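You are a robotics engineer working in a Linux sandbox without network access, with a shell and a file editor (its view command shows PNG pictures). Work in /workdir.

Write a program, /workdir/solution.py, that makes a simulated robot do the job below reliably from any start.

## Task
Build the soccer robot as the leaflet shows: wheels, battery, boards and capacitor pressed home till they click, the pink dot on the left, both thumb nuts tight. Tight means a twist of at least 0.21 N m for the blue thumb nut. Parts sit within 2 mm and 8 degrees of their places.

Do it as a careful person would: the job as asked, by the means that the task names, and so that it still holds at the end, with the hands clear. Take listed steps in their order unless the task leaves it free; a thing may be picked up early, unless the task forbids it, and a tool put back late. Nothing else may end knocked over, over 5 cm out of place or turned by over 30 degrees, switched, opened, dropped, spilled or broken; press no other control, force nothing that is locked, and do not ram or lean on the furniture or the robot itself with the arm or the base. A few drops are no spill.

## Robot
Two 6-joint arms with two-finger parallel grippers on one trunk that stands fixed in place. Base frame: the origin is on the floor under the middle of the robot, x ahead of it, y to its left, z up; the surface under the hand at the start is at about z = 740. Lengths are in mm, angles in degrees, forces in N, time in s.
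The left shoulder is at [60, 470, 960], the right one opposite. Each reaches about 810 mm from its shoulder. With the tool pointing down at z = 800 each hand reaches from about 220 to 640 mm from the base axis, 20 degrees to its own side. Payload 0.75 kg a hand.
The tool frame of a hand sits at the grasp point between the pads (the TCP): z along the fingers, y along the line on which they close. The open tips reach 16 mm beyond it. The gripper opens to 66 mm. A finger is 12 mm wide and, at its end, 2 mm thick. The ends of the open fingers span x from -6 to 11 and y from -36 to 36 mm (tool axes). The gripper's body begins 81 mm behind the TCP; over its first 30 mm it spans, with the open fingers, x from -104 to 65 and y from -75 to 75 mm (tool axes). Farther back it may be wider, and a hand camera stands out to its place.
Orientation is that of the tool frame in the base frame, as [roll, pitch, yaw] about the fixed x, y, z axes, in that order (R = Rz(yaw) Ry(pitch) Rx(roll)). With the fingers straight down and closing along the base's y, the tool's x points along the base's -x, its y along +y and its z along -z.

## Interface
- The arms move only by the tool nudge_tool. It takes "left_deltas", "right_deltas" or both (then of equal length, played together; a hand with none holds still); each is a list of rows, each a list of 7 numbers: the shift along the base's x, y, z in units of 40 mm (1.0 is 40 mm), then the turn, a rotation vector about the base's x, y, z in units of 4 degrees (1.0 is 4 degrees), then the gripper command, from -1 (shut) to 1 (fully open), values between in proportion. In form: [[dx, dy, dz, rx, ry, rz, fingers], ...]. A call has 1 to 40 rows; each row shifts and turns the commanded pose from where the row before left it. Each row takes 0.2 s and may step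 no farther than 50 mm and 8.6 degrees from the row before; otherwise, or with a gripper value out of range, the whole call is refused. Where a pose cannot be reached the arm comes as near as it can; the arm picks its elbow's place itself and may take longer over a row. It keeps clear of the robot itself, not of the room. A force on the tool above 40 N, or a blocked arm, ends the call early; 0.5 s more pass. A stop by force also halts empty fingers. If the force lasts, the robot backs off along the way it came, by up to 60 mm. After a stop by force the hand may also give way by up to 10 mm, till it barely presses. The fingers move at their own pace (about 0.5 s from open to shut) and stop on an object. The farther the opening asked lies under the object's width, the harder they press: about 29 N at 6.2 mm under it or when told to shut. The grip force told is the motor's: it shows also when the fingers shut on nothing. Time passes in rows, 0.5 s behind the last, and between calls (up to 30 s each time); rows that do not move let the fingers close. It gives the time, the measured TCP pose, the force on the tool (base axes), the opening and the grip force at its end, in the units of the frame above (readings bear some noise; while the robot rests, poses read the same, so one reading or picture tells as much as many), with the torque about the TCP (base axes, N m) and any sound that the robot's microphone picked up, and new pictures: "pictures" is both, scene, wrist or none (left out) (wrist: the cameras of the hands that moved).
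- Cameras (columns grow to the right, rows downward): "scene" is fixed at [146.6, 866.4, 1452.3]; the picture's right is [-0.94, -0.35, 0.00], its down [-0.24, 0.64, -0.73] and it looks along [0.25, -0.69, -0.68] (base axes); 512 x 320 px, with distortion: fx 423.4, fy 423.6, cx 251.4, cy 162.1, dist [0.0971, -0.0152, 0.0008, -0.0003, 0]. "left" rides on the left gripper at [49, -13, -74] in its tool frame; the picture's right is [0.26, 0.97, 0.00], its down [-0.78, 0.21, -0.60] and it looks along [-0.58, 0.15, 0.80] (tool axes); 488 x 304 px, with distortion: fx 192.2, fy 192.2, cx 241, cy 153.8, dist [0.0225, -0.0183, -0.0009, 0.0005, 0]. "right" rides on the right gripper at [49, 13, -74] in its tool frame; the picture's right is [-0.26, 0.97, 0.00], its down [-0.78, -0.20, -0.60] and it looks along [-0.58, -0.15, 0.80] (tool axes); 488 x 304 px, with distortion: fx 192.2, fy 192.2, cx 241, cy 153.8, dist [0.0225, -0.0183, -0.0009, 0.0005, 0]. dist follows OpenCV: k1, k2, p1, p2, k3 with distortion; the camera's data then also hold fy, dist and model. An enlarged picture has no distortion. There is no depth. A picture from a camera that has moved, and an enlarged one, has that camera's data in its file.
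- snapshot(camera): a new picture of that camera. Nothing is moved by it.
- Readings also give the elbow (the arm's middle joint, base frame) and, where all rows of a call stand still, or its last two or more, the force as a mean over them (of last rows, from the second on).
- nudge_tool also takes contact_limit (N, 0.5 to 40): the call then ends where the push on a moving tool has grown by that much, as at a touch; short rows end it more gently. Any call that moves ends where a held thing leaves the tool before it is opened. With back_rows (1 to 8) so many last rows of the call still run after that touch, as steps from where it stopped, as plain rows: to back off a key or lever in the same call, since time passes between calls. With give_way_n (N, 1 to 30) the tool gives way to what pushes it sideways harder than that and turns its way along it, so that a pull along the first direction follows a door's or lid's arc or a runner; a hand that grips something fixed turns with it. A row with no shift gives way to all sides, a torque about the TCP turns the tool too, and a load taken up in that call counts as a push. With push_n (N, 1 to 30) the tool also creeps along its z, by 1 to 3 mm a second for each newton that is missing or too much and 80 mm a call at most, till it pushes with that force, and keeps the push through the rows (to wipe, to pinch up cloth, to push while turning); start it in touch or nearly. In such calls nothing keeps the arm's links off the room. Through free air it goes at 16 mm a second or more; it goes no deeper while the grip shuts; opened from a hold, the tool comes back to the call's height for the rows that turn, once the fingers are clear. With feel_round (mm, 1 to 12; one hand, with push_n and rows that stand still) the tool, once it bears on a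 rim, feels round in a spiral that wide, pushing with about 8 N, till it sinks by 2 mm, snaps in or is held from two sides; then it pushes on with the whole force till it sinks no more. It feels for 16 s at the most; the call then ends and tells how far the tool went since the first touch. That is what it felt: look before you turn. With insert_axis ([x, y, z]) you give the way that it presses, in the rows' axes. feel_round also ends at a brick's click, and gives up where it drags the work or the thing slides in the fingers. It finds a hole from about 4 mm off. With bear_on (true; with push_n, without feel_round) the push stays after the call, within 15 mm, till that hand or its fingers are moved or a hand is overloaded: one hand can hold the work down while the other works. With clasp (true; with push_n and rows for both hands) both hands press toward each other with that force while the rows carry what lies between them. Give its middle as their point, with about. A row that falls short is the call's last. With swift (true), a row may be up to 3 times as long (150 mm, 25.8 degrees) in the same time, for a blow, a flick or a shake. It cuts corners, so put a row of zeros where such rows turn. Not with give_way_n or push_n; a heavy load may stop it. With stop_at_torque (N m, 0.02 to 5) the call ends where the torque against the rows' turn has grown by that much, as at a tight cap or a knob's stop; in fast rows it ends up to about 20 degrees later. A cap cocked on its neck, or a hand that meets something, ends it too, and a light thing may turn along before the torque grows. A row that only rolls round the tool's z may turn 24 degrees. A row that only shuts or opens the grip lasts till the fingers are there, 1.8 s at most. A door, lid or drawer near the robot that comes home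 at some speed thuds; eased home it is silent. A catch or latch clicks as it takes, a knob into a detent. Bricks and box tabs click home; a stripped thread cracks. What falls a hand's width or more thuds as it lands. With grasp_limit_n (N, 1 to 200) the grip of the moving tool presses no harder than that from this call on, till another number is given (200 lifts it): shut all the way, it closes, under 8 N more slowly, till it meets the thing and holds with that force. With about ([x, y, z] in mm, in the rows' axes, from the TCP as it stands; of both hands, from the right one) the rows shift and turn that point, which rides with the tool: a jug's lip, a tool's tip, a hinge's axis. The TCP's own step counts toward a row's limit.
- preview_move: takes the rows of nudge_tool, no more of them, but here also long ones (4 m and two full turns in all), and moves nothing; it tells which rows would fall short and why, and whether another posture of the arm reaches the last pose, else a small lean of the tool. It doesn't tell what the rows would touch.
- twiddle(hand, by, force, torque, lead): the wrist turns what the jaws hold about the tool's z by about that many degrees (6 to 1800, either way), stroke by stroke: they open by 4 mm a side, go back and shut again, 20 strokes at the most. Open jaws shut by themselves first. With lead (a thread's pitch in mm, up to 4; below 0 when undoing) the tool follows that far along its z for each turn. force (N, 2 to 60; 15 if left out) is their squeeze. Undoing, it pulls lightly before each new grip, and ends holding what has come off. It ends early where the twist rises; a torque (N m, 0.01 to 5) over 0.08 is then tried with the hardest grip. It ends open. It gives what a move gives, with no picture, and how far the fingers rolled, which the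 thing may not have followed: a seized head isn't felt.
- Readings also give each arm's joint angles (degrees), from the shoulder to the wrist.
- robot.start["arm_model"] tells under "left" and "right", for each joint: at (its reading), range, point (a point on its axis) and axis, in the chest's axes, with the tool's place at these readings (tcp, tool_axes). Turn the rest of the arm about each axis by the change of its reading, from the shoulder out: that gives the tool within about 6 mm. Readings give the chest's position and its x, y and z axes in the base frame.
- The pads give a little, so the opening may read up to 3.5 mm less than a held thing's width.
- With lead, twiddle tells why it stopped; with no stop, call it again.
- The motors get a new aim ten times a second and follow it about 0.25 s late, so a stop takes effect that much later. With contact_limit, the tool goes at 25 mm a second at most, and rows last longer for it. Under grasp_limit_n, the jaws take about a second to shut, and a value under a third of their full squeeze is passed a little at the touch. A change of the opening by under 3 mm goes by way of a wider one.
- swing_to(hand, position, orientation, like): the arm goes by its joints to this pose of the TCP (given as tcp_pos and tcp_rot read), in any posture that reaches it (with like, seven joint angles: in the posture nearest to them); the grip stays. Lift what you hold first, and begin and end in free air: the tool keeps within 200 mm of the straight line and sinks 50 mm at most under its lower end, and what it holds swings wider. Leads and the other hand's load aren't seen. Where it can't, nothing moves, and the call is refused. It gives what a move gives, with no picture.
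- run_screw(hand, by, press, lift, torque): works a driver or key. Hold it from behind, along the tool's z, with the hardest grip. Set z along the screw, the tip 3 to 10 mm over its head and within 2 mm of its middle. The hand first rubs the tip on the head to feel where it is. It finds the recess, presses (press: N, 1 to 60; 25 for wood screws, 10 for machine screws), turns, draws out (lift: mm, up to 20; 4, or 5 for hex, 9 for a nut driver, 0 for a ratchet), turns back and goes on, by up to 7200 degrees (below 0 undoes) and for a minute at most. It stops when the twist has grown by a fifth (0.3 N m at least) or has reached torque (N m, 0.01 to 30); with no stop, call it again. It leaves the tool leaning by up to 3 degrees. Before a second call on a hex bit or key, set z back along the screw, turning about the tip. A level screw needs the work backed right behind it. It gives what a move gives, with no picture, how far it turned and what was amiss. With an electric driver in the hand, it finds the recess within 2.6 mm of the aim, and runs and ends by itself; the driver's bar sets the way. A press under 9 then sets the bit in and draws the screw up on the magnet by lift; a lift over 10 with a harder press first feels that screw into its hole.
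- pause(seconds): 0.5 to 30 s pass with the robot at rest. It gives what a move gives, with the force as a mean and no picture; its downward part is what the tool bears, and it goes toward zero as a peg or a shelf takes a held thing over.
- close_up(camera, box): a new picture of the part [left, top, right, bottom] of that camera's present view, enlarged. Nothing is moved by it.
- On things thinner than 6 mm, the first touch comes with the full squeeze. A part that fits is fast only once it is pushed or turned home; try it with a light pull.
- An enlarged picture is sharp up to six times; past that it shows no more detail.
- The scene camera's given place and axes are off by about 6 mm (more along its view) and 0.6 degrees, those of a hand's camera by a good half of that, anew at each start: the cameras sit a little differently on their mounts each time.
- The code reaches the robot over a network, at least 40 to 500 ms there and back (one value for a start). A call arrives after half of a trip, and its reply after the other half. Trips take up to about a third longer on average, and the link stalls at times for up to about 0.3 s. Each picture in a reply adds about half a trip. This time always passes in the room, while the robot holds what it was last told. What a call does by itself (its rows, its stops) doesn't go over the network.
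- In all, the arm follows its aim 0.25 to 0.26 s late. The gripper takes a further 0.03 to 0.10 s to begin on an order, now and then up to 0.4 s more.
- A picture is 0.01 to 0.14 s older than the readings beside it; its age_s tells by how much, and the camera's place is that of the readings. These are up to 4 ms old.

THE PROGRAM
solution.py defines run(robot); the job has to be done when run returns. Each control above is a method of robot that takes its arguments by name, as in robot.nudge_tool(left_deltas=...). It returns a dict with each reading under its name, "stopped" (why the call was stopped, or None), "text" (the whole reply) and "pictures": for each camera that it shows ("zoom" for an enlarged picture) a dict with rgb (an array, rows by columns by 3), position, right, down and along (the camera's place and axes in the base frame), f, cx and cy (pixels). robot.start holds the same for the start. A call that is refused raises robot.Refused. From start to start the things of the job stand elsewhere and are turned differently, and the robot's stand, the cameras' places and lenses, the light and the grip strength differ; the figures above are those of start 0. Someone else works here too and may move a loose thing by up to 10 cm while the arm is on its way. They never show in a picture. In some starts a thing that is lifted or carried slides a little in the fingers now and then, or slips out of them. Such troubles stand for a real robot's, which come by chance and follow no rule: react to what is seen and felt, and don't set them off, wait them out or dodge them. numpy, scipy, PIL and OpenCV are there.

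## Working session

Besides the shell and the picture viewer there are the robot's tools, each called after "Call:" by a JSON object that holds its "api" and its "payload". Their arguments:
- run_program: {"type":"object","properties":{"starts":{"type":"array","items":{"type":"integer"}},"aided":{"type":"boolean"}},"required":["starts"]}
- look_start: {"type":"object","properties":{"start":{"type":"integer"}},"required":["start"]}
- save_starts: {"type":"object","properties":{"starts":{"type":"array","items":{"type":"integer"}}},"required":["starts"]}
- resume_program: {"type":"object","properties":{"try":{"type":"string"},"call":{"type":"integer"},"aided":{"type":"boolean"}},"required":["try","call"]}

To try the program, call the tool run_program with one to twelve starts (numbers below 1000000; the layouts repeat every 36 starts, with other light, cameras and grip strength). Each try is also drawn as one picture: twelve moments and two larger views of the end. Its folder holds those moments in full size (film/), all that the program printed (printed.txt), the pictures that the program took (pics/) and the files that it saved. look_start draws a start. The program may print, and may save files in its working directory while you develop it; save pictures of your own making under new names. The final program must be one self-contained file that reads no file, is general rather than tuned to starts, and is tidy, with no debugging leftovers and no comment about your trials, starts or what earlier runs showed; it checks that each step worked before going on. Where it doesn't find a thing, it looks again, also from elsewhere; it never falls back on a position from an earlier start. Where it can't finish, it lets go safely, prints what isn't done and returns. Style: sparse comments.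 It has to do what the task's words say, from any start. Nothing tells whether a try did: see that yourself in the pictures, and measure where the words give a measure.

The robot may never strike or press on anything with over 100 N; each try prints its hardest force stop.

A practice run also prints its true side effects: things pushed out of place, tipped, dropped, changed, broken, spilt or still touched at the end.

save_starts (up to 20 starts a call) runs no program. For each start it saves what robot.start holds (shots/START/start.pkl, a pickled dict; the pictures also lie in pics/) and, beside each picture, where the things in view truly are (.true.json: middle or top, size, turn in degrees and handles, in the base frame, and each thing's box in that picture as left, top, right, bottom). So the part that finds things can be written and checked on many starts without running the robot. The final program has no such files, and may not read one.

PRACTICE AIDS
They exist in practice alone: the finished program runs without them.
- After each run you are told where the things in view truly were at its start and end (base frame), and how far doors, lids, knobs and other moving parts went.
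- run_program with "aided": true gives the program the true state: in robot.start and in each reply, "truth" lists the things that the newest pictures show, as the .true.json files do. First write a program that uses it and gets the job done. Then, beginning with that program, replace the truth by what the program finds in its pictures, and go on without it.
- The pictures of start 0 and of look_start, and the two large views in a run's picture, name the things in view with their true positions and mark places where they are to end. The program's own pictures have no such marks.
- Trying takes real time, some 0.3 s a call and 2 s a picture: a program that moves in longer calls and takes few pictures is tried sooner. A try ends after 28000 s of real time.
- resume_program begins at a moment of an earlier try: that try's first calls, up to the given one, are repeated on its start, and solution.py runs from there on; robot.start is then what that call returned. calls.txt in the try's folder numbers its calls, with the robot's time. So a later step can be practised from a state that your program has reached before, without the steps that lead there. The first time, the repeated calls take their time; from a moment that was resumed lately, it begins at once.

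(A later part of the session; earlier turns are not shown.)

Call:
{"api": "run_program", "payload": {"starts": [20,21,22,23,24,25,26,27,28,29,30]}}

```text
start 20: the program ran to its end; ended at 3445 s after 1400 calls; force stops 0; side effects: none; picture: runs/045_start20/film.png
truly, at the start (base frame, mm): gear motor middle [359.0, 329.0, 774.0], turned 164.0 degrees; gear motor middle [611.0, 166.0, 774.0], turned -34.0 degrees; gear motor middle [276.0, 208.0, 774.0], turned -166.0 degrees; gear motor middle [302.0, -134.0, 774.0], turned -101.0 degrees; kicker solenoid middle [548.0, 51.0, 752.0], turned 35.0 degrees; green circuit deck middle [497.0, -283.0, 766.0], turned 5.0 degrees; black marker bar middle [315.0, -315.0, 756.0], turned -90.0 degrees; white spacer middle [438.0, 64.0, 760.0], turned 35.0 degrees; white spacer middle [592.0, -47.0, 760.0], turned -6.0 degrees; yellow robot wheel middle [293.0, 102.0, 748.0], turned 99.0 degrees; yellow robot wheel middle [364.0, 196.0, 748.0], turned -90.0 degrees; yellow robot wheel middle [286.0, 344.0, 748.0], turned 13.0 degrees; yellow robot wheel middle [523.0, 167.0, 748.0], turned -95.0 degrees; orange battery middle [538.0, -580.0, 753.0], turned 98.0 degrees; red driver board middle [394.0, -253.0, 768.0], turned -90.0 degrees; blue control board middle [394.0, -329.0, 768.0], turned -90.0 degrees
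truly, at the end (base frame, mm): gear motor middle [406.0, -105.0, 799.0], turned 139.0 degrees; gear motor middle [488.0, -106.0, 801.0], turned 40.0 degrees; gear motor middle [417.0, -1.0, 786.0], turned 28.0 degrees; gear motor middle [498.0, -17.0, 790.0], turned 133.0 degrees; kicker solenoid middle [394.0, -52.0, 789.0], turned -96.0 degrees; green circuit deck middle [455.0, -55.0, 816.0], turned -97.0 degrees; black marker bar middle [451.0, -50.0, 854.0], turned -96.0 degrees; white spacer middle [459.0, 12.0, 822.0], turned 21.0 degrees; yellow robot wheel middle [387.0, -127.0, 801.0], turned -40.0 degrees; yellow robot wheel middle [520.0, 2.0, 788.0], turned 110.0 degrees; yellow robot wheel middle [506.0, -128.0, 804.0], turned 22.0 degrees; yellow robot wheel middle [403.0, 24.0, 782.0], turned 21.0 degrees; red driver board middle [498.0, -31.0, 833.0], turned -96.0 degrees; black capacitor middle [406.0, -21.0, 828.0], turned -99.0 degrees; blue thumb nut middle [386.0, 16.0, 747.0], turned 131.0 degrees; blue thumb nut middle [306.0, -166.0, 747.0], turned -65.0 degrees
aise Shifted('the chassis is not where it was')
<run_path>.Shifted: the chassis is not where it was

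['fit the nut', 'fit the nut', 'tighten the nut', 'tighten the nut'] troubles 10

start 21: the program ran to its end; ended at 3201 s after 1559 calls; force stops 0; side effects: none; picture: runs/045_start21/film.png
truly, at the start (base frame, mm): gear motor middle [417.0, 430.0, 774.0], turned -135.0 degrees; gear motor middle [361.0, 135.0, 774.0], turned 88.0 degrees; gear motor middle [539.0, 276.0, 774.0], turned -134.0 degrees; gear motor middle [335.0, -104.0, 774.0], turned -37.0 degrees; kicker solenoid middle [609.0, 62.0, 752.0], turned -43.0 degrees; green circuit deck middle [567.0, -259.0, 765.0], turned -175.0 degrees; black marker bar middle [315.0, -265.0, 756.0], turned -90.0 degrees; white spacer middle [578.0, 180.0, 760.0], turned 77.0 degrees; white spacer middle [394.0, -128.0, 760.0], turned 11.0 degrees; yellow robot wheel middle [296.0, 148.0, 748.0], turned -115.0 degrees; yellow robot wheel middle [324.0, 258.0, 748.0], turned -96.0 degrees; yellow robot wheel middle [309.0, 449.0, 748.0], turned -124.0 degrees; yellow robot wheel middle [555.0, 372.0, 748.0], turned -39.0 degrees; orange battery middle [452.0, -516.0, 753.0], turned 113.0 degrees; red driver board middle [394.0, -203.0, 768.0], turned -90.0 degrees; blue control board middle [394.0, -279.0, 768.0], turned -90.0 degrees
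truly, at the end (base frame, mm): gear motor middle [412.0, -61.0, 789.0], turned 143.0 degrees; gear motor middle [416.0, 43.0, 788.0], turned -147.0 degrees; gear motor middle [496.0, 33.0, 788.0], turned 133.0 degrees; gear motor middle [494.0, -56.0, 789.0], turned 43.0 degrees; kicker solenoid middle [396.0, -9.0, 786.0], turned -92.0 degrees; green circuit deck middle [457.0, -11.0, 811.0], turned -92.0 degrees; black marker bar middle [456.0, -10.0, 849.0], turned -92.0 degrees; white spacer middle [457.0, 55.0, 825.0], turned 75.0 degrees; white spacer middle [454.0, -76.0, 825.0], turned 132.0 degrees; yellow robot wheel middle [517.0, 53.0, 788.0], turned -47.0 degrees; yellow robot wheel middle [514.0, -77.0, 789.0], turned 44.0 degrees; yellow robot wheel middle [395.0, -85.0, 789.0], turned 143.0 degrees; yellow robot wheel middle [400.0, 67.0, 788.0], turned -147.0 degrees; orange battery middle [454.0, -13.0, 818.0], turned -92.0 degrees; red driver board middle [499.0, 14.0, 829.0], turned -92.0 degrees; blue control board middle [497.0, -40.0, 829.0], turned -91.0 degrees
[] troubles 2

start 22: the program ran to its end; ended at 3068 s after 1349 calls; force stops 0; side effects: none; picture: runs/045_start22/film.png
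truly, at the start (base frame, mm): gear motor middle [346.0, 419.0, 774.0], turned -100.0 degrees; gear motor middle [575.0, 82.0, 774.0], turned -74.0 degrees; gear motor middle [546.0, 207.0, 774.0], turned 60.0 degrees; gear motor middle [683.0, 381.0, 774.0], turned -160.0 degrees; kicker solenoid middle [367.0, 147.0, 752.0], turned -101.0 degrees; green circuit deck middle [533.0, -235.0, 766.0], turned -90.0 degrees; black marker bar middle [307.0, -269.0, 756.0], turned -89.0 degrees; white spacer middle [291.0, 53.0, 760.0], turned 169.0 degrees; white spacer middle [361.0, -131.0, 760.0], turned 33.0 degrees; yellow robot wheel middle [280.0, 113.0, 748.0], turned -14.0 degrees; yellow robot wheel middle [265.0, 336.0, 748.0], turned 90.0 degrees; yellow robot wheel middle [298.0, 249.0, 748.0], turned -99.0 degrees; yellow robot wheel middle [533.0, 328.0, 748.0], turned -49.0 degrees; orange battery middle [617.0, -440.0, 753.0], turned 65.0 degrees; red driver board middle [394.0, -203.0, 768.0], turned -90.0 degrees; blue control board middle [394.0, -279.0, 768.0], turned -90.0 degrees
truly, at the end (base frame, mm): gear motor middle [412.0, -61.0, 789.0], turned -37.0 degrees; gear motor middle [494.0, -57.0, 789.0], turned -137.0 degrees; gear motor middle [415.0, 43.0, 789.0], turned -147.0 degrees; gear motor middle [496.0, 33.0, 789.0], turned -47.0 degrees; kicker solenoid middle [396.0, -9.0, 786.0], turned -92.0 degrees; green circuit deck middle [458.0, -10.0, 811.0], turned -92.0 degrees; black marker bar middle [456.0, -10.0, 849.0], turned -92.0 degrees; white spacer middle [454.0, -76.0, 825.0], turned 80.0 degrees; yellow robot wheel middle [394.0, -84.0, 789.0], turned 143.0 degrees; yellow robot wheel middle [514.0, -78.0, 789.0], turned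 -137.0 degrees; yellow robot wheel middle [399.0, 67.0, 789.0], turned -147.0 degrees; yellow robot wheel middle [517.0, 53.0, 789.0], turned -47.0 degrees; red driver board middle [500.0, 15.0, 829.0], turned -92.0 degrees; blue control board middle [498.0, -39.0, 829.0], turned -94.0 degrees; black capacitor middle [407.0, 18.0, 828.0], turned -91.0 degrees; blue thumb nut middle [457.0, 55.0, 860.0], turned 166.0 degrees
[] troubles 1

start 23: the program ran to its end; ended at 1814 s after 736 calls; force stops 0; side effects: none; picture: runs/045_start23/film.png
truly, at the start (base frame, mm): gear motor middle [551.0, 87.0, 774.0], turned -115.0 degrees; gear motor middle [544.0, 245.0, 774.0], turned 92.0 degrees; gear motor middle [315.0, 280.0, 774.0], turned 89.0 degrees; gear motor middle [652.0, -18.0, 774.0], turned 49.0 degrees; kicker solenoid middle [409.0, 70.0, 752.0], turned -64.0 degrees; green circuit deck middle [583.0, -285.0, 766.0], turned -90.0 degrees; black marker bar middle [365.0, -315.0, 756.0], turned -90.0 degrees; white spacer middle [322.0, -162.0, 760.0], turned -176.0 degrees; white spacer middle [381.0, -178.0, 760.0], turned 9.0 degrees; yellow robot wheel middle [323.0, 119.0, 748.0], turned 62.0 degrees; yellow robot wheel middle [393.0, 238.0, 748.0], turned 49.0 degrees; yellow robot wheel middle [337.0, 389.0, 748.0], turned -156.0 degrees; yellow robot wheel middle [621.0, 369.0, 748.0], turned -85.0 degrees; orange battery middle [556.0, -421.0, 753.0], turned -52.0 degrees; red driver board middle [444.0, -253.0, 768.0], turned -90.0 degrees; blue control board middle [444.0, -329.0, 768.0], turned -90.0 degrees
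truly, at the end (base frame, mm): gear motor middle [543.0, -14.0, 788.0], turned -43.0 degrees; gear motor middle [462.0, -9.0, 788.0], turned 37.0 degrees; gear motor middle [464.0, -114.0, 788.0], turned -33.0 degrees; gear motor middle [652.0, -18.0, 774.0], turned 49.0 degrees; kicker solenoid middle [446.0, -61.0, 786.0], turned -88.0 degrees; green circuit deck middle [606.0, -620.0, 750.0], turned 90.0 degrees; black marker bar middle [365.0, -315.0, 756.0], turned -90.0 degrees; white spacer middle [322.0, -162.0, 760.0], turned -176.0 degrees; white spacer middle [309.0, -77.0, 760.0], turned 22.0 degrees; yellow robot wheel middle [323.0, 119.0, 748.0], turned 62.0 degrees; yellow robot wheel middle [411.0, 325.0, 748.0], turned 42.0 degrees; yellow robot wheel middle [337.0, 389.0, 748.0], turned -156.0 degrees; yellow robot wheel middle [621.0, 369.0, 748.0], turned -85.0 degrees; orange battery middle [556.0, -421.0, 753.0], turned -52.0 degrees; red driver board middle [444.0, -253.0, 768.0], turned -90.0 degrees; blue control board middle [444.0, -329.0, 768.0], turned -90.0 degrees
 "solution.py", line 2466, in persist
    raise trouble
<run_path>.Trouble: it takes too many tries

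['fit the motor', 'fit the wheel', 'fit the wheel', 'fit the wheel', 'fit the wheel', 'fit the deck', 'fit the battery', 'fit the capacitor', 'fit the blue', 'fit the red', 'fit the spacer', 'fit the spacer', 'fit the bar', 'fit the nut', 'fit the nut', 'tighten the nut', 'tighten the nut'] troubles 0

start 24: the program ran to its end; ended at 3405 s after 1510 calls; force stops 1, the hardest at 45 N; side effects: none; picture: runs/045_start24/film.png
truly, at the start (base frame, mm): gear motor middle [274.0, 316.0, 774.0], turned 107.0 degrees; gear motor middle [284.0, 382.0, 774.0], turned -34.0 degrees; gear motor middle [282.0, 105.0, 774.0], turned -2.0 degrees; gear motor middle [276.0, -138.0, 774.0], turned -74.0 degrees; kicker solenoid middle [582.0, 224.0, 752.0], turned -110.0 degrees; green circuit deck middle [511.0, -283.0, 766.0], turned -7.0 degrees; black marker bar middle [315.0, -315.0, 756.0], turned -90.0 degrees; white spacer middle [281.0, -16.0, 760.0], turned -78.0 degrees; white spacer middle [349.0, -12.0, 760.0], turned 131.0 degrees; yellow robot wheel middle [340.0, 110.0, 748.0], turned -90.0 degrees; yellow robot wheel middle [307.0, 211.0, 748.0], turned 179.0 degrees; yellow robot wheel middle [354.0, 335.0, 748.0], turned -96.0 degrees; yellow robot wheel middle [617.0, 389.0, 748.0], turned -169.0 degrees; orange battery middle [591.0, -470.0, 753.0], turned -179.0 degrees; red driver board middle [394.0, -253.0, 768.0], turned -90.0 degrees; blue control board middle [394.0, -329.0, 768.0], turned -90.0 degrees
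truly, at the end (base frame, mm): gear motor middle [496.0, -16.0, 789.0], turned -47.0 degrees; gear motor middle [494.0, -106.0, 789.0], turned -136.0 degrees; gear motor middle [412.0, -111.0, 789.0], turned 144.0 degrees; gear motor middle [416.0, -6.0, 788.0], turned 33.0 degrees; kicker solenoid middle [396.0, -58.0, 786.0], turned -92.0 degrees; green circuit deck middle [459.0, -59.0, 811.0], turned -92.0 degrees; black marker bar middle [456.0, -59.0, 849.0], turned -92.0 degrees; white spacer middle [454.0, -125.0, 825.0], turned -63.0 degrees; white spacer middle [457.0, 5.0, 825.0], turned 100.0 degrees; yellow robot wheel middle [400.0, 18.0, 788.0], turned -147.0 degrees; yellow robot wheel middle [514.0, -127.0, 789.0], turned 43.0 degrees; yellow robot wheel middle [395.0, -134.0, 789.0], turned 144.0 degrees; yellow robot wheel middle [518.0, 4.0, 789.0], turned 133.0 degrees; orange battery middle [455.0, -62.0, 819.0], turned -92.0 degrees; red driver board middle [500.0, -34.0, 829.0], turned -92.0 degrees; blue control board middle [499.0, -88.0, 829.0], turned -92.0 degrees
[] troubles 3

start 25: the program ran to its end; ended at 3036 s after 1376 calls; force stops 0; side effects: none; picture: runs/045_start25/film.png
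truly, at the start (base frame, mm): gear motor middle [364.0, 345.0, 774.0], turned 32.0 degrees; gear motor middle [606.0, 111.0, 774.0], turned 117.0 degrees; gear motor middle [268.0, 64.0, 774.0], turned 163.0 degrees; gear motor middle [612.0, 394.0, 774.0], turned -30.0 degrees; kicker solenoid middle [537.0, 223.0, 752.0], turned -175.0 degrees; green circuit deck middle [516.0, -299.0, 761.0], turned -173.0 degrees; black marker bar middle [315.0, -265.0, 756.0], turned -90.0 degrees; white spacer middle [322.0, -14.0, 760.0], turned 22.0 degrees; yellow robot wheel middle [348.0, 153.0, 748.0], turned -80.0 degrees; yellow robot wheel middle [334.0, 260.0, 748.0], turned -48.0 degrees; yellow robot wheel middle [356.0, 455.0, 748.0], turned -62.0 degrees; yellow robot wheel middle [647.0, 236.0, 748.0], turned -20.0 degrees; orange battery middle [609.0, -452.0, 753.0], turned -174.0 degrees; red driver board middle [394.0, -203.0, 768.0], turned -90.0 degrees; blue control board middle [394.0, -279.0, 768.0], turned -90.0 degrees; black capacitor middle [395.0, -341.0, 766.0], turned -90.0 degrees
truly, at the end (base frame, mm): gear motor middle [496.0, 34.0, 789.0], turned -47.0 degrees; gear motor middle [415.0, 43.0, 789.0], turned -147.0 degrees; kicker solenoid middle [396.0, -8.0, 786.0], turned -92.0 degrees; green circuit deck middle [459.0, -9.0, 811.0], turned -92.0 degrees; black marker bar middle [456.0, -9.0, 849.0], turned -92.0 degrees; yellow robot wheel middle [395.0, -84.0, 789.0], turned 143.0 degrees; yellow robot wheel middle [517.0, 54.0, 789.0], turned 133.0 degrees; yellow robot wheel middle [514.0, -77.0, 789.0], turned 43.0 degrees; yellow robot wheel middle [399.0, 68.0, 789.0], turned -147.0 degrees; orange battery middle [456.0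, -12.0, 818.0], turned -92.0 degrees; red driver board middle [500.0, 16.0, 829.0], turned -92.0 degrees; blue control board middle [499.0, -38.0, 829.0], turned -92.0 degrees; black capacitor middle [408.0, 18.0, 828.0], turned -91.0 degrees; blue thumb nut middle [457.0, 56.0, 860.0], turned -4.0 degrees; blue thumb nut middle [453.0, -76.0, 860.0], turned -42.0 degrees; orange ball middle [420.0, -430.0, 765.0], turned 90.0 degrees
[] troubles 1

start 26: the program ran to its end; ended at 1868 s after 631 calls; force stops 2, the hardest at 40 N; side effects: none; picture: runs/045_start26/film.png
truly, at the start (base frame, mm): gear motor middle [497.0, 541.0, 774.0], turned 174.0 degrees; gear motor middle [541.0, 436.0, 752.0], turned -85.0 degrees; gear motor middle [568.0, 222.0, 774.0], turned -175.0 degrees; gear motor middle [637.0, -4.0, 774.0], turned 164.0 degrees; kicker solenoid middle [640.0, 91.0, 752.0], turned 88.0 degrees; green circuit deck middle [586.0, -201.0, 766.0], turned -6.0 degrees; black marker bar middle [365.0, -215.0, 756.0], turned -90.0 degrees; white spacer middle [310.0, 392.0, 760.0], turned -70.0 degrees; white spacer middle [325.0, -20.0, 760.0], turned -180.0 degrees; yellow robot wheel middle [409.0, 199.0, 748.0], turned -76.0 degrees; yellow robot wheel middle [404.0, 331.0, 748.0], turned -144.0 degrees; yellow robot wheel middle [381.0, 463.0, 748.0], turned 54.0 degrees; yellow robot wheel middle [705.0, 390.0, 748.0], turned 118.0 degrees; orange battery middle [596.0, -385.0, 753.0], turned -30.0 degrees; red driver board middle [444.0, -153.0, 768.0], turned -90.0 degrees; blue control board middle [444.0, -229.0, 768.0], turned -90.0 degrees
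truly, at the end (base frame, mm): gear motor middle [330.0, 86.0, 753.0], turned -71.0 degrees; gear motor middle [597.0, -86.0, 762.0], turned 157.0 degrees; gear motor middle [502.0, -47.0, 782.0], turned 101.0 degrees; gear motor middle [685.0, 22.0, 753.0], turned 118.0 degrees; kicker solenoid middle [542.0, -81.0, 767.0], turned -22.0 degrees; green circuit deck middle [586.0, -201.0, 766.0], turned -6.0 degrees; black marker bar middle [365.0, -215.0, 756.0], turned -90.0 degrees; white spacer middle [310.0, 392.0, 760.0], turned -70.0 degrees; white spacer middle [325.0, -20.0, 760.0], turned -180.0 degrees; yellow robot wheel middle [409.0, 199.0, 748.0], turned -76.0 degrees; yellow robot wheel middle [404.0, 331.0, 748.0], turned -144.0 degrees; yellow robot wheel middle [381.0, 463.0, 748.0], turned 54.0 degrees; yellow robot wheel middle [705.0, 390.0, 748.0], turned 118.0 degrees; orange battery middle [596.0, -385.0, 753.0], turned -30.0 degrees; red driver board middle [444.0, -153.0, 768.0], turned -90.0 degrees; blue control board middle [444.0, -229.0, 768.0], turned -90.0 degrees
moved between the fingers' % kind.name)
<run_path>.Trouble: the motor has moved between the fingers

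['fit the motor', 'fit the wheel', 'fit the wheel', 'fit the wheel', 'fit the wheel', 'fit the deck', 'fit the battery', 'fit the capacitor', 'fit the blue', 'fit the red', 'fit the spacer', 'fit the spacer', 'fit the bar', 'fit the nut', 'fit the nut', 'tighten the nut', 'tighten the nut'] troubles 10

start 27: the program did not end by itself; ended at 302 s after 196 calls; force stops 0; side effects: none; picture: runs/045_start27/film.png
truly, at the start (base frame, mm): gear motor middle [298.0, 170.0, 774.0], turned 108.0 degrees; gear motor middle [304.0, 8.0, 774.0], turned 88.0 degrees; gear motor middle [595.0, 414.0, 774.0], turned 102.0 degrees; gear motor middle [382.0, 455.0, 774.0], turned -137.0 degrees; kicker solenoid middle [585.0, -38.0, 752.0], turned 174.0 degrees; green circuit deck middle [533.0, -235.0, 766.0], turned -90.0 degrees; black marker bar middle [311.0, -265.0, 756.0], turned -93.0 degrees; white spacer middle [385.0, -140.0, 760.0], turned 156.0 degrees; white spacer middle [296.0, -99.0, 760.0], turned -141.0 degrees; yellow robot wheel middle [366.0, 146.0, 748.0], turned -7.0 degrees; yellow robot wheel middle [313.0, 268.0, 748.0], turned 106.0 degrees; yellow robot wheel middle [314.0, 412.0, 748.0], turned -87.0 degrees; yellow robot wheel middle [615.0, 241.0, 748.0], turned -45.0 degrees; orange battery middle [542.0, -460.0, 753.0], turned 25.0 degrees; red driver board middle [394.0, -203.0, 768.0], turned -90.0 degrees; blue control board middle [394.0, -279.0, 768.0], turned -90.0 degrees
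truly, at the end (base frame, mm): gear motor middle [298.0, 170.0, 774.0], turned 108.0 degrees; gear motor middle [304.0, 8.0, 774.0], turned 88.0 degrees; gear motor middle [595.0, 414.0, 774.0], turned 102.0 degrees; gear motor middle [382.0, 455.0, 774.0], turned -137.0 degrees; kicker solenoid middle [396.0, -10.0, 786.0], turned -90.0 degrees; green circuit deck middle [533.0, -235.0, 766.0], turned -90.0 degrees; black marker bar middle [311.0, -265.0, 756.0], turned -93.0 degrees; white spacer middle [398.0, -583.0, 760.0], turned 157.0 degrees; white spacer middle [296.0, -99.0, 760.0], turned -141.0 degrees; yellow robot wheel middle [366.0, 146.0, 748.0], turned -7.0 degrees; yellow robot wheel middle [313.0, 268.0, 748.0], turned 106.0 degrees; yellow robot wheel middle [314.0, 412.0, 748.0], turned -87.0 degrees; yellow robot wheel middle [615.0, 241.0, 748.0], turned -45.0 degrees; orange battery middle [542.0, -460.0, 753.0], turned 25.0 degrees; red driver board middle [394.0, -203.0, 768.0], turned -90.0 degrees; blue control board middle [394.0, -279.0, 768.0], turned -90.0 degrees

start 28: the program ran to its end; ended at 3500 s after 1679 calls; force stops 0; side effects: bot nut is still touched; picture: runs/045_start28/film.png
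truly, at the start (base frame, mm): gear motor middle [281.0, 137.0, 774.0], turned 101.0 degrees; gear motor middle [333.0, 120.0, 774.0], turned 87.0 degrees; gear motor middle [503.0, 167.0, 774.0], turned 83.0 degrees; kicker solenoid middle [596.0, -41.0, 752.0], turned 58.0 degrees; green circuit deck middle [533.0, -185.0, 766.0], turned -90.0 degrees; black marker bar middle [301.0, -213.0, 756.0], turned -92.0 degrees; white spacer middle [333.0, -66.0, 760.0], turned 22.0 degrees; white spacer middle [338.0, -408.0, 760.0], turned -22.0 degrees; yellow robot wheel middle [310.0, 213.0, 748.0], turned -71.0 degrees; yellow robot wheel middle [314.0, 309.0, 748.0], turned -27.0 degrees; yellow robot wheel middle [334.0, 399.0, 748.0], turned -99.0 degrees; orange battery middle [540.0, -335.0, 753.0], turned 106.0 degrees; red driver board middle [394.0, -153.0, 768.0], turned -90.0 degrees; blue control board middle [394.0, -229.0, 768.0], turned -90.0 degrees; black capacitor middle [395.0, -291.0, 766.0], turned -90.0 degrees; blue thumb nut middle [316.0, 42.0, 747.0], turned -100.0 degrees
truly, at the end (base frame, mm): gear motor middle [494.0, 86.0, 788.0], turned -43.0 degrees; gear motor middle [415.0, -13.0, 788.0], turned -34.0 degrees; gear motor middle [496.0, -4.0, 788.0], turned 46.0 degrees; kicker solenoid middle [396.0, 38.0, 786.0], turned -89.0 degrees; green circuit deck middle [458.0, 39.0, 811.0], turned -89.0 degrees; black marker bar middle [455.0, 40.0, 849.0], turned -89.0 degrees; white spacer middle [454.0, 106.0, 825.0], turned 105.0 degrees; white spacer middle [456.0, -26.0, 825.0], turned 95.0 degrees; yellow robot wheel middle [395.0, 114.0, 789.0], turned 36.0 degrees; yellow robot wheel middle [398.0, -37.0, 788.0], turned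 -34.0 degrees; yellow robot wheel middle [517.0, -24.0, 788.0], turned 46.0 degrees; yellow robot wheel middle [514.0, 107.0, 788.0], turned -43.0 degrees; orange battery middle [455.0, 37.0, 818.0], turned -89.0 degrees; red driver board middle [499.0, 66.0, 829.0], turned -89.0 degrees; blue control board middle [500.0, 12.0, 829.0], turned -89.0 degrees; black capacitor middle [406.0, 64.0, 828.0], turned -90.0 degrees

start 29: the program ran to its end; ended at 3000 s after 1421 calls; force stops 0; side effects: none; picture: runs/045_start29/film.png
truly, at the start (base frame, mm): gear motor middle [303.0, 415.0, 774.0], turned 15.0 degrees; gear motor middle [307.0, 167.0, 774.0], turned -80.0 degrees; gear motor middle [391.0, 70.0, 774.0], turned 4.0 degrees; gear motor middle [612.0, 346.0, 774.0], turned -15.0 degrees; kicker solenoid middle [664.0, 524.0, 752.0], turned 85.0 degrees; green circuit deck middle [583.0, -85.0, 766.0], turned -90.0 degrees; black marker bar middle [365.0, -115.0, 756.0], turned -90.0 degrees; white spacer middle [643.0, 170.0, 760.0], turned 108.0 degrees; yellow robot wheel middle [365.0, 296.0, 748.0], turned 51.0 degrees; yellow robot wheel middle [393.0, 441.0, 748.0], turned -87.0 degrees; yellow robot wheel middle [403.0, 581.0, 748.0], turned -131.0 degrees; yellow robot wheel middle [562.0, 433.0, 748.0], turned 68.0 degrees; orange battery middle [611.0, -369.0, 753.0], turned -149.0 degrees; red driver board middle [444.0, -53.0, 768.0], turned -90.0 degrees; blue control board middle [444.0, -129.0, 768.0], turned -90.0 degrees; black capacitor middle [578.0, -257.0, 762.0], turned 45.0 degrees
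truly, at the end (base frame, mm): gear motor middle [546.0, 184.0, 789.0], turned -47.0 degrees; gear motor middle [544.0, 94.0, 789.0], turned -137.0 degrees; gear motor middle [465.0, 194.0, 789.0], turned -147.0 degrees; kicker solenoid middle [446.0, 142.0, 786.0], turned -92.0 degrees; green circuit deck middle [508.0, 140.0, 811.0], turned -92.0 degrees; black marker bar middle [505.0, 139.0, 849.0], turned -92.0 degrees; white spacer middle [508.0, 206.0, 825.0], turned 76.0 degrees; white spacer middle [503.0, 73.0, 825.0], turned 167.0 degrees; yellow robot wheel middle [563.0, 73.0, 789.0], turned -139.0 degrees; yellow robot wheel middle [444.0, 66.0, 789.0], turned -37.0 degrees; yellow robot wheel middle [567.0, 204.0, 789.0], turned 133.0 degrees; yellow robot wheel middle [449.0, 218.0, 789.0], turned 34.0 degrees; orange battery middle [504.0, 138.0, 818.0], turned -92.0 degrees; red driver board middle [549.0, 165.0, 829.0], turned -92.0 degrees; blue control board middle [548.0, 111.0, 829.0], turned -93.0 degrees; black capacitor middle [457.0, 167.0, 828.0], turned -90.0 degrees
[] troubles 0

start 30: the program ran to its end; ended at 3052 s after 1329 calls; force stops 0; side effects: none; picture: runs/045_start30/film.png
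truly, at the start (base frame, mm): gear motor middle [540.0, 436.0, 774.0], turned 27.0 degrees; gear motor middle [374.0, 256.0, 774.0], turned 129.0 degrees; gear motor middle [527.0, 273.0, 774.0], turned -91.0 degrees; gear motor middle [530.0, 204.0, 774.0], turned 80.0 degrees; kicker solenoid middle [382.0, 429.0, 752.0], turned -15.0 degrees; green circuit deck middle [556.0, -202.0, 767.0], turned -179.0 degrees; black marker bar middle [315.0, -265.0, 756.0], turned -90.0 degrees; white spacer middle [512.0, 117.0, 760.0], turned -153.0 degrees; white spacer middle [414.0, -144.0, 760.0], turned -52.0 degrees; yellow robot wheel middle [302.0, 139.0, 748.0], turned 81.0 degrees; yellow robot wheel middle [289.0, 236.0, 748.0], turned 71.0 degrees; yellow robot wheel middle [333.0, 336.0, 748.0], turned -56.0 degrees; yellow robot wheel middle [645.0, 261.0, 748.0], turned 176.0 degrees; orange battery middle [558.0, -333.0, 753.0], turned 45.0 degrees; red driver board middle [394.0, -203.0, 768.0], turned -90.0 degrees; blue control board middle [394.0, -279.0, 768.0], turned -90.0 degrees
truly, at the end (base frame, mm): gear motor middle [415.0, 44.0, 789.0], turned -147.0 degrees; gear motor middle [496.0, 34.0, 788.0], turned 133.0 degrees; gear motor middle [494.0, -55.0, 788.0], turned 43.0 degrees; gear motor middle [412.0, -61.0, 789.0], turned 143.0 degrees; kicker solenoid middle [396.0, -8.0, 786.0], turned -92.0 degrees; green circuit deck middle [458.0, -10.0, 811.0], turned -92.0 degrees; black marker bar middle [455.0, -10.0, 849.0], turned -92.0 degrees; white spacer middle [457.0, 56.0, 825.0], turned -127.0 degrees; white spacer middle [454.0, -76.0, 825.0], turned -43.0 degrees; yellow robot wheel middle [399.0, 68.0, 789.0], turned -147.0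 degrees; yellow robot wheel middle [514.0, -76.0, 788.0], turned 43.0 degrees; yellow robot wheel middle [395.0, -85.0, 789.0], turned -37.0 degrees; yellow robot wheel middle [517.0, 54.0, 788.0], turned -47.0 degrees; orange battery middle [455.0, -13.0, 818.0], turned -92.0 degrees; red driver board middle [500.0, 14.0, 829.0], turned -92.0 degrees; blue control board middle [498.0, -40.0, 829.0], turned -93.0 degrees
[] troubles 0
```

```bash
cd /workdir; for n in 20 21 22 23 24 25 26 27 28 29 30; do echo "== $n: $(grep SAVED runs/045_start$n/log.txt | tail -1)"; grep -h "TROUBLE\|FINISHED\|ENOUGH\|refound\|relocated" runs/045_start$n/log.txt | cut -c1-150; done; tail -5 runs/045_start27/log.txt; cat runs/045_start27/printed.txt; tail -3 runs/045_start27/calls.txt | cut -c1-300; dmesg 2>/dev/null | tail -5
```

```text
== 20: 2411 SAVED 4 call 1062 min 73 cpu 259 rss 470
1003 TROUBLE the wheel is not where it was
1328 refound wheel 2 (array([353.3, 129.2, 747.8]), np.float64(0.81), array([-0.,  0.,  1.]))
2459 TROUBLE the chassis is not where it was
2484 relocated 0.2 [-0.5  0.7 -1.8 -5.  -1.  -2.9]
2492 relocated 0.3 [ 1.6  1.1 -0.3 -0.3  0.1  0.9]
2500 relocated 0.3 [-1.7  3.1  2.6 -3.3 -0.7 -3.9]
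2527 TROUBLE the chassis is not where it was
2552 relocated 0.3 [-2.   2.2 -0.4 -4.2  0.7 -3.5]
2559 relocated 0.3 [ 2.3  0.6 -0.3 -0.5 -0.2  0.6]
2567 relocated 0.3 [-1.6  2.4  1.8 -2.4 -0.6 -3.5]
2596 TROUBLE the chassis is not where it was
2620 relocated 0.3 [-1.8  1.9 -0.6 -4.   0.7 -3.5]
2629 relocated 0.3 [ 2.4  0.5 -0.5 -0.4 -0.5  0.8]
2637 relocated 0.3 [-1.6  2.5  2.3 -3.3 -0.7 -3.8]
2667 TROUBLE the chassis is not where it was
2691 relocated 0.3 [-1.6  1.8 -0.9 -4.1  0.7 -3.5]
2699 relocated 0.3 [ 1.7  0.7 -0.2 -0.3 -0.1  0.8]
2707 relocated 0.3 [-1.5  2.8  2.7 -2.7 -0.7 -3.8]
2739 TROUBLE the chassis is not where it was
2767 relocated 0.2 [-1.1  1.1 -1.8 -4.7  0.2 -2.8]
2776 relocated 0.3 [ 2.3  0.7 -0.2 -0.8 -0.8  0.6]
2785 relocated 0.3 [-1.4  2.2  1.7 -2.2 -0.6 -3.4]
2895 TROUBLE the chassis is not where it was
2926 relocated 0.3 [-1.8  2.  -0.1 -3.8  1.  -3.6]
2934 relocated 0.3 [ 1.6  1.3  0.  -0.1  0.1  1. ]
2943 relocated 0.3 [-1.7  2.8  2.4 -2.9 -0.6 -3.7]
2971 TROUBLE the chassis is not where it was
2995 relocated 0.2 [-0.6  1.  -2.3 -4.9 -0.4 -2.7]
3004 relocated 0.3 [ 2.3  0.6 -0.5 -0.6 -0.2  0.5]
3014 relocated 0.3 [-1.4  2.2  1.9 -2.6 -0.5 -3.5]
3043 TROUBLE the chassis is not where it was
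3067 relocated 0.3 [-1.1  1.3 -1.3 -4.6 -0.4 -3. ]
3075 relocated 0.3 [-2.   4.1  0.  -2.6 -1.  -8.1]
3083 relocated 0.3 [-1.4  2.4  1.7 -2.8 -1.  -3.3]
3150 TROUBLE the chassis is not where it was
3184 relocated 0.2 [-2.8  1.3  3.7 -0.1  0.1 -0.6]
3196 relocated 0.2 [-1.   1.3 -0.3  1.3  0.9 -0.2]
3207 relocated 0.2 [-0.2  0.5  1.9  0.9 -0.1 -0.1]
3445 FINISHED ['fit the nut', 'fit the nut', 'tighten the nut', 'tighten the nut']
== 21: 3193 SAVED 0 call 1558 min 109 cpu 299 rss 436
2279 TROUBLE the nut does not go in
2830 TROUBLE the nut does not go in
3201 FINISHED [] 0.55 0.34
== 22: 3059 SAVED 0 call 1348 min 97 cpu 286 rss 548
3059 TROUBLE a straight move leaves the reach of the arm
3068 FINISHED [] 0.37 0.35
== 23: 700 SAVED 17 call 312 min 19 cpu 106 rss 471
1814 FINISHED ['fit the motor', 'fit the wheel', 'fit the wheel', 'fit the wheel', 'fit the wheel', 'fit the deck', 'fit the battery', 'fit the capaci
== 24: 3396 SAVED 0 call 1509 min 112 cpu 300 rss 465
1689 TROUBLE the capacitor has moved between the fingers
1733 TROUBLE the capacitor is not where it was
1747 refound capacitor 2 (array([ 416.4, -596.2,  750.1]), np.float64(0.74), array([-1.,  0., -0.]))
1902 TROUBLE the right arm was stopped: stopped in row 2 (right hand): the force on the tool passed its limit at 45 N (the readings are from after the
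3405 FINISHED [] 0.36 0.47
== 25: 3027 SAVED 0 call 1375 min 102 cpu 256 rss 429
1196 TROUBLE the wheel slipped out
1218 refound wheel 2 (array([362.2, 443.2, 747.8]), np.float64(0.92), array([ 0., -0.,  1.]))
3036 FINISHED [] 0.40 0.39
== 26: 640 SAVED 17 call 297 min 19 cpu 113 rss 807
695 TROUBLE the motor slipped out
852 refound motor 6 (array([529.3,  90.8, 808.4]), np.float64(0.57), array([-1., -0., -0.]))
906 TROUBLE the motor is not where it was
1081 refound motor 6 (array([781.2, 195.5, 752.5]), np.float64(0.59), array([-1.,  0.,  0.]))
1119 TROUBLE the motor is not where it was
1175 refound motor 3 (array([536.3,  79.6, 789.2]), np.float64(0.64), array([-1., -0.,  0.]))
1236 TROUBLE the left arm was stopped: stopped in row 9 (left hand): the force on the tool passed its limit at 40 N (the readings are from after the s
1241 TROUBLE the left arm was stopped: stopped in row 7 (left hand): the force on the tool passed its limit at 40 N (the readings are from after the s
1269 TROUBLE the chassis is not where it was
1294 relocated 0.2 [ -1.  -19.1  -1.2  -1.1   0.6   8.7]
1303 relocated 0.1 [ 6.8 -2.7 -7.1 -1.3 -0.5  0.1]
1313 relocated 0.2 [ 3.2  0.9 -3.6  2.  -1.5 -1.3]
1354 TROUBLE the chassis is not where it was
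1382 relocated 0.2 [ 10.6 -30.2   5.8  -0.8   1.4  -0.6]
1392 relocated 0.1 [-11.7 -21.   -5.4  -1.3   0.6   0.7]
1400 relocated 0.1 [ 23.6 -16.6   0.6  -1.1  -0.2   8.7]
1623 TROUBLE the chassis is not where it was
1649 relocated 0.2 [ 10.5 -33.2   3.4   0.1  -0.5   0.7]
1659 relocated 0.1 [11.2 24.4  2.4  6.1  0.5  0.1]
1668 relocated 0.1 [ 20.4 -20.6  -6.8   0.2  -0.7   1. ]
1696 TROUBLE the chassis is not where it was
1723 relocated 0.2 [ 11.3 -33.    3.6  -0.4   0.9   0.5]
1733 relocated 0.1 [-11.8 -20.5  -5.6  -0.9  -0.4   0.9]
1741 relocated 0.1 [  4.3 -18.4   2.9  -1.8  -0.7  -8.1]
1773 TROUBLE the motor has moved between the fingers
1868 FINISHED ['fit the motor', 'fit the wheel', 'fit the wheel', 'fit the wheel', 'fit the wheel', 'fit the deck', 'fit the battery', 'fit the capaci
== 27: 301 SAVED 20 call 196 min 8 cpu 37 rss 325
== 28: 3347 SAVED 1 call 1624 min 111 cpu 362 rss 557
1610 TROUBLE the capacitor has moved between the fingers
1836 TROUBLE the capacitor does not go in
2034 TROUBLE the capacitor does not go in
2189 TROUBLE the capacitor has moved between the fingers
2315 TROUBLE the capacitor has moved between the fingers
3495.3 ENOUGH
== 29: 2992 SAVED 0 call 1420 min 100 cpu 249 rss 444
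3000 FINISHED [] 0.39 0.39
== 30: 3043 SAVED 0 call 1328 min 98 cpu 287 rss 541
3052 FINISHED [] 0.34 0.34
296 left -0.2 [-0.5 -0.4  0.  -0.1 -0.4  0. ] [ 3.6  0.9 12.3] 
301 #47 sight 0.77 moved [-0.  -0.  -0.5] [-0.   0.  -0.1] sd 0.19 
301 #48 find 0.75 moved [ 0.9  0.4 -0.2] [0.2 0.3 0.2] sd 0.6 
301 after [ 0.9  0.4 -0.1  0.2  0.3  0.2] [0.6 0.3 0.4 0.4 0.5 0.4]
301 SAVED 20 call 196 min 8 cpu 37 rss 325
194 300.1 s nudge_tool
195 301.4 s nudge_tool
196 301.5 s close_up
```

```bash
cd /workdir; W=170 ./tl 045_start20 2300 2462 | tail -120
```

```text
2305 down 17.9 26.0 [-1.2 -0.8 0 -1.5 1.3 0.4] [11.6 12.2 1.7] 
2310 rocked 24.5 [-2.4 -2.2 0 -0.7 0.6 0.3] [6.9 7.5 10.9] 
2311 down 16.0 24.5 [-2.4 -2.3 0 -1. 0.8 0.3] [9.6 9.9 15.2] 
2311 #432 sight 0.77 [2. 1.8 -0.4] [-0.4 0.4 -0.3] sd 0.4 
2311 #433 find 0.76 [-0.1 -0.1 0.1] [-1. 0.1 -0.1] sd 0.57 
2311 #434 sight 0.79 [0.9 1. -0.5] [0.5 0.2 -0.2] sd 0.49 
2311 #435 find 0.83 [0.7 2. -0.9] [-0.5 0.4 0 ] sd 0.95 
2311 news [0.7 2. -0.9 -0.5 0.4 0 ] 3.0 [0 0 -0.1 0 0 0 ]
2311 aim [-2. -2.5 0 0.3 0.8 0.2] [0.4 0.6 0.4 0.3 0.5 0.3]
2311 left 24.5 [-2. -2.5 0 0.3 0.8 0.2] [9.6 9.9 15.2] 
2316 #436 sight 0.76 [1.4 1.5 -0.6] [-0.4 0.5 -0.3] sd 1.2 
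2316 #437 find 0.76 [-0.2 0 0 ] [0 0 -0.1] sd 0.51 
2316 #438 sight 0.73 [0.9 1. -0.5] [0.3 -0.1 -0.2] sd 0.52 
2316 #439 find 0.91 [1.5 0.4 -1. ] [-0.3 -0.1 -0.2] sd 1.06 
2316 news [1.5 0.4 -1. -0.3 -0.1 -0.2] 2.1 [0 0 -0.1 0 -0.4 0 ]
2316 aim [-1.9 -3. -23.5 0 1. 0.8] [0.5 0.8 0.5 0.3 0.5 0.3]
2320 near 12.7 [0 -0.6 0 ] [-0.4 0.1 -0.1] [13.4 14.7 -0.8]
2320 #440 sight 0.76 [1.8 1.6 0.1] [-0.5 0.4 -0.3] sd 0.42 
2320 #441 find 0.70 [0 -0.1 0.3] [-0.1 -0.2 0.3] sd 0.51 
2320 #442 sight 0.74 [1. 0.9 -0.7] [0.2 -0.3 -0.2] sd 0.52 
2320 #443 find 0.89 [1.8 0.8 -0.2] [-0.2 1. -0.4] sd 1.06 
2320 news [1.8 0.8 -0.2 -0.2 1. -0.4] 3.7 [0 0 0 0 0.1 0 ]
2320 aim [-0.3 -0.1 -12.8 -0.4 -0.1 -0.2] [0.5 0.7 0.4 0.3 0.5 0.3]
2323 near 6.6 [0.2 0 0 ] [-0.4 0.1 0.4] [14.3 15.1 -0.5]
2325 near 4.4 [0.1 0.3 0 ] [-0.6 0.4 0 ] [9.1 8.3 -3.3]
2326 down 26.4 28.1 [0.2 0.2 0 -0.9 0.7 0 ] [14.5 14.5 -1.9] 
2327 down 23.9 26.5 [0.3 0.1 0 -1.2 1.1 0.1] [14.2 14.2 -1. ] 
2329 down 22.0 25.4 [0.2 0 0 -0.4 0.3 0 ] [-10.8 -13.1 -1.2] 
2330 down 20.9 25.5 [-0.4 -0.5 0 -0.5 0.4 0 ] [-11.8 -12.4 0.1] 
2335 rocked 24.9 [-2.1 -2.4 0 -0.5 0.5 0.1] [-0.7 0.8 4.5] 
2336 down 20.4 24.8 [-2.2 -2.6 0 -0.6 0.5 0.1] [9.1 10.4 13.1] 
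2336 #444 sight 0.73 [1.9 1.5 -0.4] [-0.4 0.5 -0.4] sd 0.43 
2336 #445 find 0.76 [0.1 0 -0.1] [-0.6 0.2 -0.1] sd 0.53 
2336 #446 sight 0.77 [1.1 0.9 -0.5] [0.4 0.1 -0.2] sd 0.48 
2336 #447 find 0.88 [1.6 -0.3 -1.6] [-0.6 0.1 -0.4] sd 0.97 
2336 news [1.6 -0.3 -1.6 -0.6 0.1 -0.4] 3.5 [0 0 -0.1 0 -0.1 0 ]
2336 aim [-1.4 -3.5 0 0.3 0.9 0.1] [0.4 0.6 0.4 0.3 0.5 0.3]
2336 left 24.4 [-1.5 -3.5 0 0.3 0.9 0.1] [9.1 10.4 13.1] 
2339 down 21.9 24.6 [0.7 -1.5 0 0.1 -0.4 0 ] [-3.5 -2.4 3.1] 
2341 down 20.1 24.3 [0.5 -1.6 0 0 -0.4 0 ] [6.6 8.3 12.2] 
2342 down 17.8 24.2 [-0.3 -2.1 0 -0.2 -0.1 0 ] [-1.6 -0.4 10.7] 
2344 down 15.7 24.2 [-1.2 -2.6 0 -0.5 0.4 0 ] [5.7 8.6 16.1] 
2349 rocked 24.1 [-0.4 -2.3 0 -0.7 0.4 0 ] [-0.8 0.1 9. ] 
2351 down 15.6 24.0 [-0.5 -2.3 0 -0.7 0.2 0 ] [-7.8 -6.6 5.8] 
2351 #448 sight 0.72 [1.8 1.4 -0.2] [-0.4 0.5 -0.3] sd 0.42 
2351 #449 find 0.77 [-0.1 -0.1 0.3] [-1.1 0.2 0 ] sd 0.53 
2351 #450 sight 0.77 [1. 0.9 -0.1] [0.5 0.2 -0.1] sd 0.47 
2351 #451 find 0.86 [1.3 0.1 -1.2] [-0.5 0.3 -0.4] sd 0.99 
2351 news [1.3 0.1 -1.2 -0.5 0.3 -0.4] 2.9 [0 0 0 0 0 -0.]
2351 aim [-0.5 -2.2 0 0.3 0 0.1] [0.4 0.6 0.4 0.3 0.5 0.3]
2351 left 24.3 [-0.5 -2.2 0 0.3 0 0.1] [-7.8 -6.6 5.8] 
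2356 #452 sight 0.76 [1.5 1.8 -0.7] [-0.4 0.5 -0.3] sd 1.33 
2356 #453 find 0.74 [0.1 0.1 -0.3] [0.1 0.2 -0.1] sd 0.52 
2356 #454 sight 0.73 [0.7 1. -0.1] [0.4 0 -0.2] sd 0.5 
2356 #455 find 0.89 [1.6 1.1 -0.5] [-0.3 0 -0.3] sd 1.07 
2356 news [1.6 1.1 -0.5 -0.3 0 -0.3] 3.0 [0 0 -0.1 0 -0.4 0 ]
2356 aim [-3.9 -2.9 -22.2 -0.1 0.3 0.4] [0.5 0.8 0.4 0.3 0.5 0.3]
2359 near 12.7 [-0.3 -0.7 0 ] [-0.2 0.1 0.3] [14.9 15.1 -0.1]
2359 #456 sight 0.74 [1.8 1.5 0.1] [-0.4 0.4 -0.3] sd 0.42 
2359 #457 find 0.72 [-0.1 -0.1 0.4] [-0.2 -0.1 0.2] sd 0.51 
2359 #458 sight 0.75 [0.7 1. 0 ] [0.4 0 -0.1] sd 0.49 
2359 #459 find 0.88 [1.5 0.5 -0.7] [-0.3 0.7 -0.4] sd 1.04 
2359 news [1.5 0.5 -0.7 -0.3 0.7 -0.4] 3.1 [0 0 0 0 0.1 0 ]
2359 aim [0.2 -0.8 -12.1 -0.1 0.1 0.3] [0.4 0.7 0.4 0.3 0.5 0.3]
2363 near 11.0 [-0.4 -1.7 0 ] [-0.4 0.3 0.1] [11.2 13.3 -0.4]
2365 near 5.0 [-0.6 -0.8 0 ] [-0.5 0.3 0.2] [12.8 14.2 -0.7]
2366 down 27.0 28.3 [-0.6 -0.8 0 -0.3 0.3 0.2] [13.6 14.9 -0.8] 
2367 down 24.5 26.7 [-0.6 -0.6 0 -0.4 0.3 0.2] [13.1 14.4 -1.1] 
2369 down 22.2 25.2 [-0.6 -0.4 0 -0.4 0.4 0.1] [13.8 13.5 -1.5] 
2370 down 20.7 22.6 [0.5 -0.4 0 -0.5 0.4 0.1] [13.2 12.8 -1.1] 
2372 down 18.2 19.9 [-0.5 -0.4 0 -0.9 0.5 0.2] [11.4 12.8 -1.1] 
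2373 down 15.7 19.1 [-0.4 -0.3 0 -0.9 0.6 0.2] [10.6 11.1 -1.6] 
2375 down 13.2 17.4 [-0.1 -0.3 0 -0.9 0.6 0.1] [12.2 12.6 -1.7] 
2376 down 10.9 12.6 [0.1 -0.1 0 -1.1 0.9 -0.2] [4.7 5.2 -4. ] 
2378 down 5.0 7.9 [-0.6 -0.4 0 -0.2 0.2 0.1] [-12.2 -13.7 -0.7] 
2380 down 2.5 6.6 [-0.9 -0.1 0 0.1 0.3 -0.1] [-0.2 -1.9 5. ] 
2382 down 0.1 6.2 [-1.2 -0.3 0 -0.2 0.3 0 ] [4. 5.1 14.3] 
2386 rocked 6.1 [-1. -0.2 0 -0.4 0.2 0.1] [5.5 6.2 12.9] 
2388 down -0.4 6.1 [-1.1 -0.4 0 -0.4 0.3 0.1] [5.7 4.9 14.4] 
2388 #460 sight 0.79 [1.8 1.6 0.1] [-0.6 0.2 -0.4] sd 0.34 
2388 #461 find 0.70 [-0.1 -0.1 0.1] [-0.7 0 -0.1] sd 0.5 
2388 #462 sight 0.74 [1. 1. -0.1] [0.6 0.3 0 ] sd 0.48 
2388 #463 find 0.82 [0.8 0.3 -1.4] [-0.9 -0.2 -0.6] sd 1.21 
2388 news [0.8 0.3 -1.4 -0.9 -0.2 -0.6] 4.4 [0 0 0 -0.1 -0.1 -0.1]
2388 aim [-0.2 0.2 0 0.4 0.7 0.2] [0.3 0.4 0.3 0.3 0.5 0.3]
2388 left 5.8 [-0.2 0.2 0 0.4 0.7 0.2] [5.7 4.9 14.4] 
2391 down 3.3 6.5 [0 0.5 0 -0.1 0 0.1] [-10.7 -11. 1.4] 
2393 down 0.8 5.9 [-0.1 0.4 0 0 0.1 0.1] [-5.9 -6.8 6.2] 
2395 down -0.6 5.9 [-0.1 0 0 -0.1 0.2 0.2] [-0.8 -2.5 11.7] 
2396 down -2.6 5.8 [-0.2 0.1 0 -0.3 0.1 0.2] [2.6 2.1 15.2] 
2401 rocked 5.9 [-0.1 0 0 -0.1 0.1 0.1] [-7.9 -9. 8.3] 
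2402 down -2.6 5.9 [-0.1 0.1 0 -0.2 0.1 0.1] [-4.2 -3.4 9.9] 
2402 #464 sight 0.73 [1.8 1.5 0.4] [-0.6 0.1 -0.3] sd 0.34 
2402 #465 find 0.72 [-0.1 -0.1 0.3] [-0.5 0.2 0 ] sd 0.49 
2402 #466 sight 0.75 [1.1 1. 0.1] [0.7 0.4 0.2] sd 0.48 
2402 #467 find 0.78 [0.9 0.2 -1.4] [-1. 0.4 -0.5] sd 1.31 
2402 news [0.9 0.2 -1.4 -1. 0.4 -0.5] 4.3 [0 0 0 -0.1 0.2 -0.1]
2402 aim [-0.1 0 0 0.4 -0.5 0.2] [0.3 0.5 0.3 0.3 0.5 0.3]
2402 left 6.0 [0 0 0 0.4 -0.5 0.2] [-4.2 -3.4 9.9] 
2411 #468 sight 0.74 [0.9 0.8 -0.1] [0.5 0.1 0.1] sd 0.47 
2411 #469 find 0.79 [0.6 -2. -1.4] [-0.5 0.3 -0.5] sd 1.03 
2411 after [0.6 -2. -1.3 -0.5 0.3 -0.5] [0.4 1.1 0.5 0.3 0.4 0.3]
2411 #470 sight 0.81 [1.5 0.9 0.5] [0.1 0.3 -0.2] sd 0.37 
2411 #471 find 0.73 [-1. 2.2 1.1] [0.3 0.4 0.2] sd 0.37 
2411 after [-0.3 0.2 -0.3 -0.1 0.6 -0.3] [0.3 0.3 0.3 0.3 0.4 0.3]
2411 SAVED 4 call 1062 min 73 cpu 259 rss 470
2411 WAY nut right 1.2 True None [-0.6 0 -0.8 9.4 0 16.1]
2428 #472 find 0.88 [0.1 0.5 0.1] [0 0 0.] sd 5.0 
2431 #473 find 0.81 [0.1 0.2 0.3] [0 0 -0.] sd 2.0 
2438 gripped nut 25.7 28 [0.1 -0.4 0 -0.2 0 0 ]
2440 #474 find 0.74 [0.3 -0.5 0 ] [0.2 0.3 0 ] sd 1.38 
2440 WAY nut right 0.8 True None [-0.5 0.3 -0.8 7.3 -4.7 16. ]
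2449 #475 sight 0.27 [-0.1 1.1 0.9] [0.2 0.1 0 ] sd 0.78 
2449 #476 find 0.94 [-0.3 0.3 0.7] [0.2 0.4 0 ] sd 2.31 
2449 aim [-1.1 -0.5 -21.6 0 -0.3 0 ] [2. 2. 2.3 3.3 3.3 1.7]
2449 watch 12 3.1 (np.float64(10.1), array([81., -107., -135.]))
2459 #477 sight 0.28 [-0.2 1.2 1.1] [0.2 0.1 -0.1] sd 0.75 
2459 #478 find 0.92 [0.1 0 0.4] [0.2 0.4 0 ] sd 2.29 
2459 #479 sight 0.21 [0 0.3 0.3] [0.2 -0.3 -1.4] sd 1.66 
2459 TROUBLE the chassis is not where it was
```

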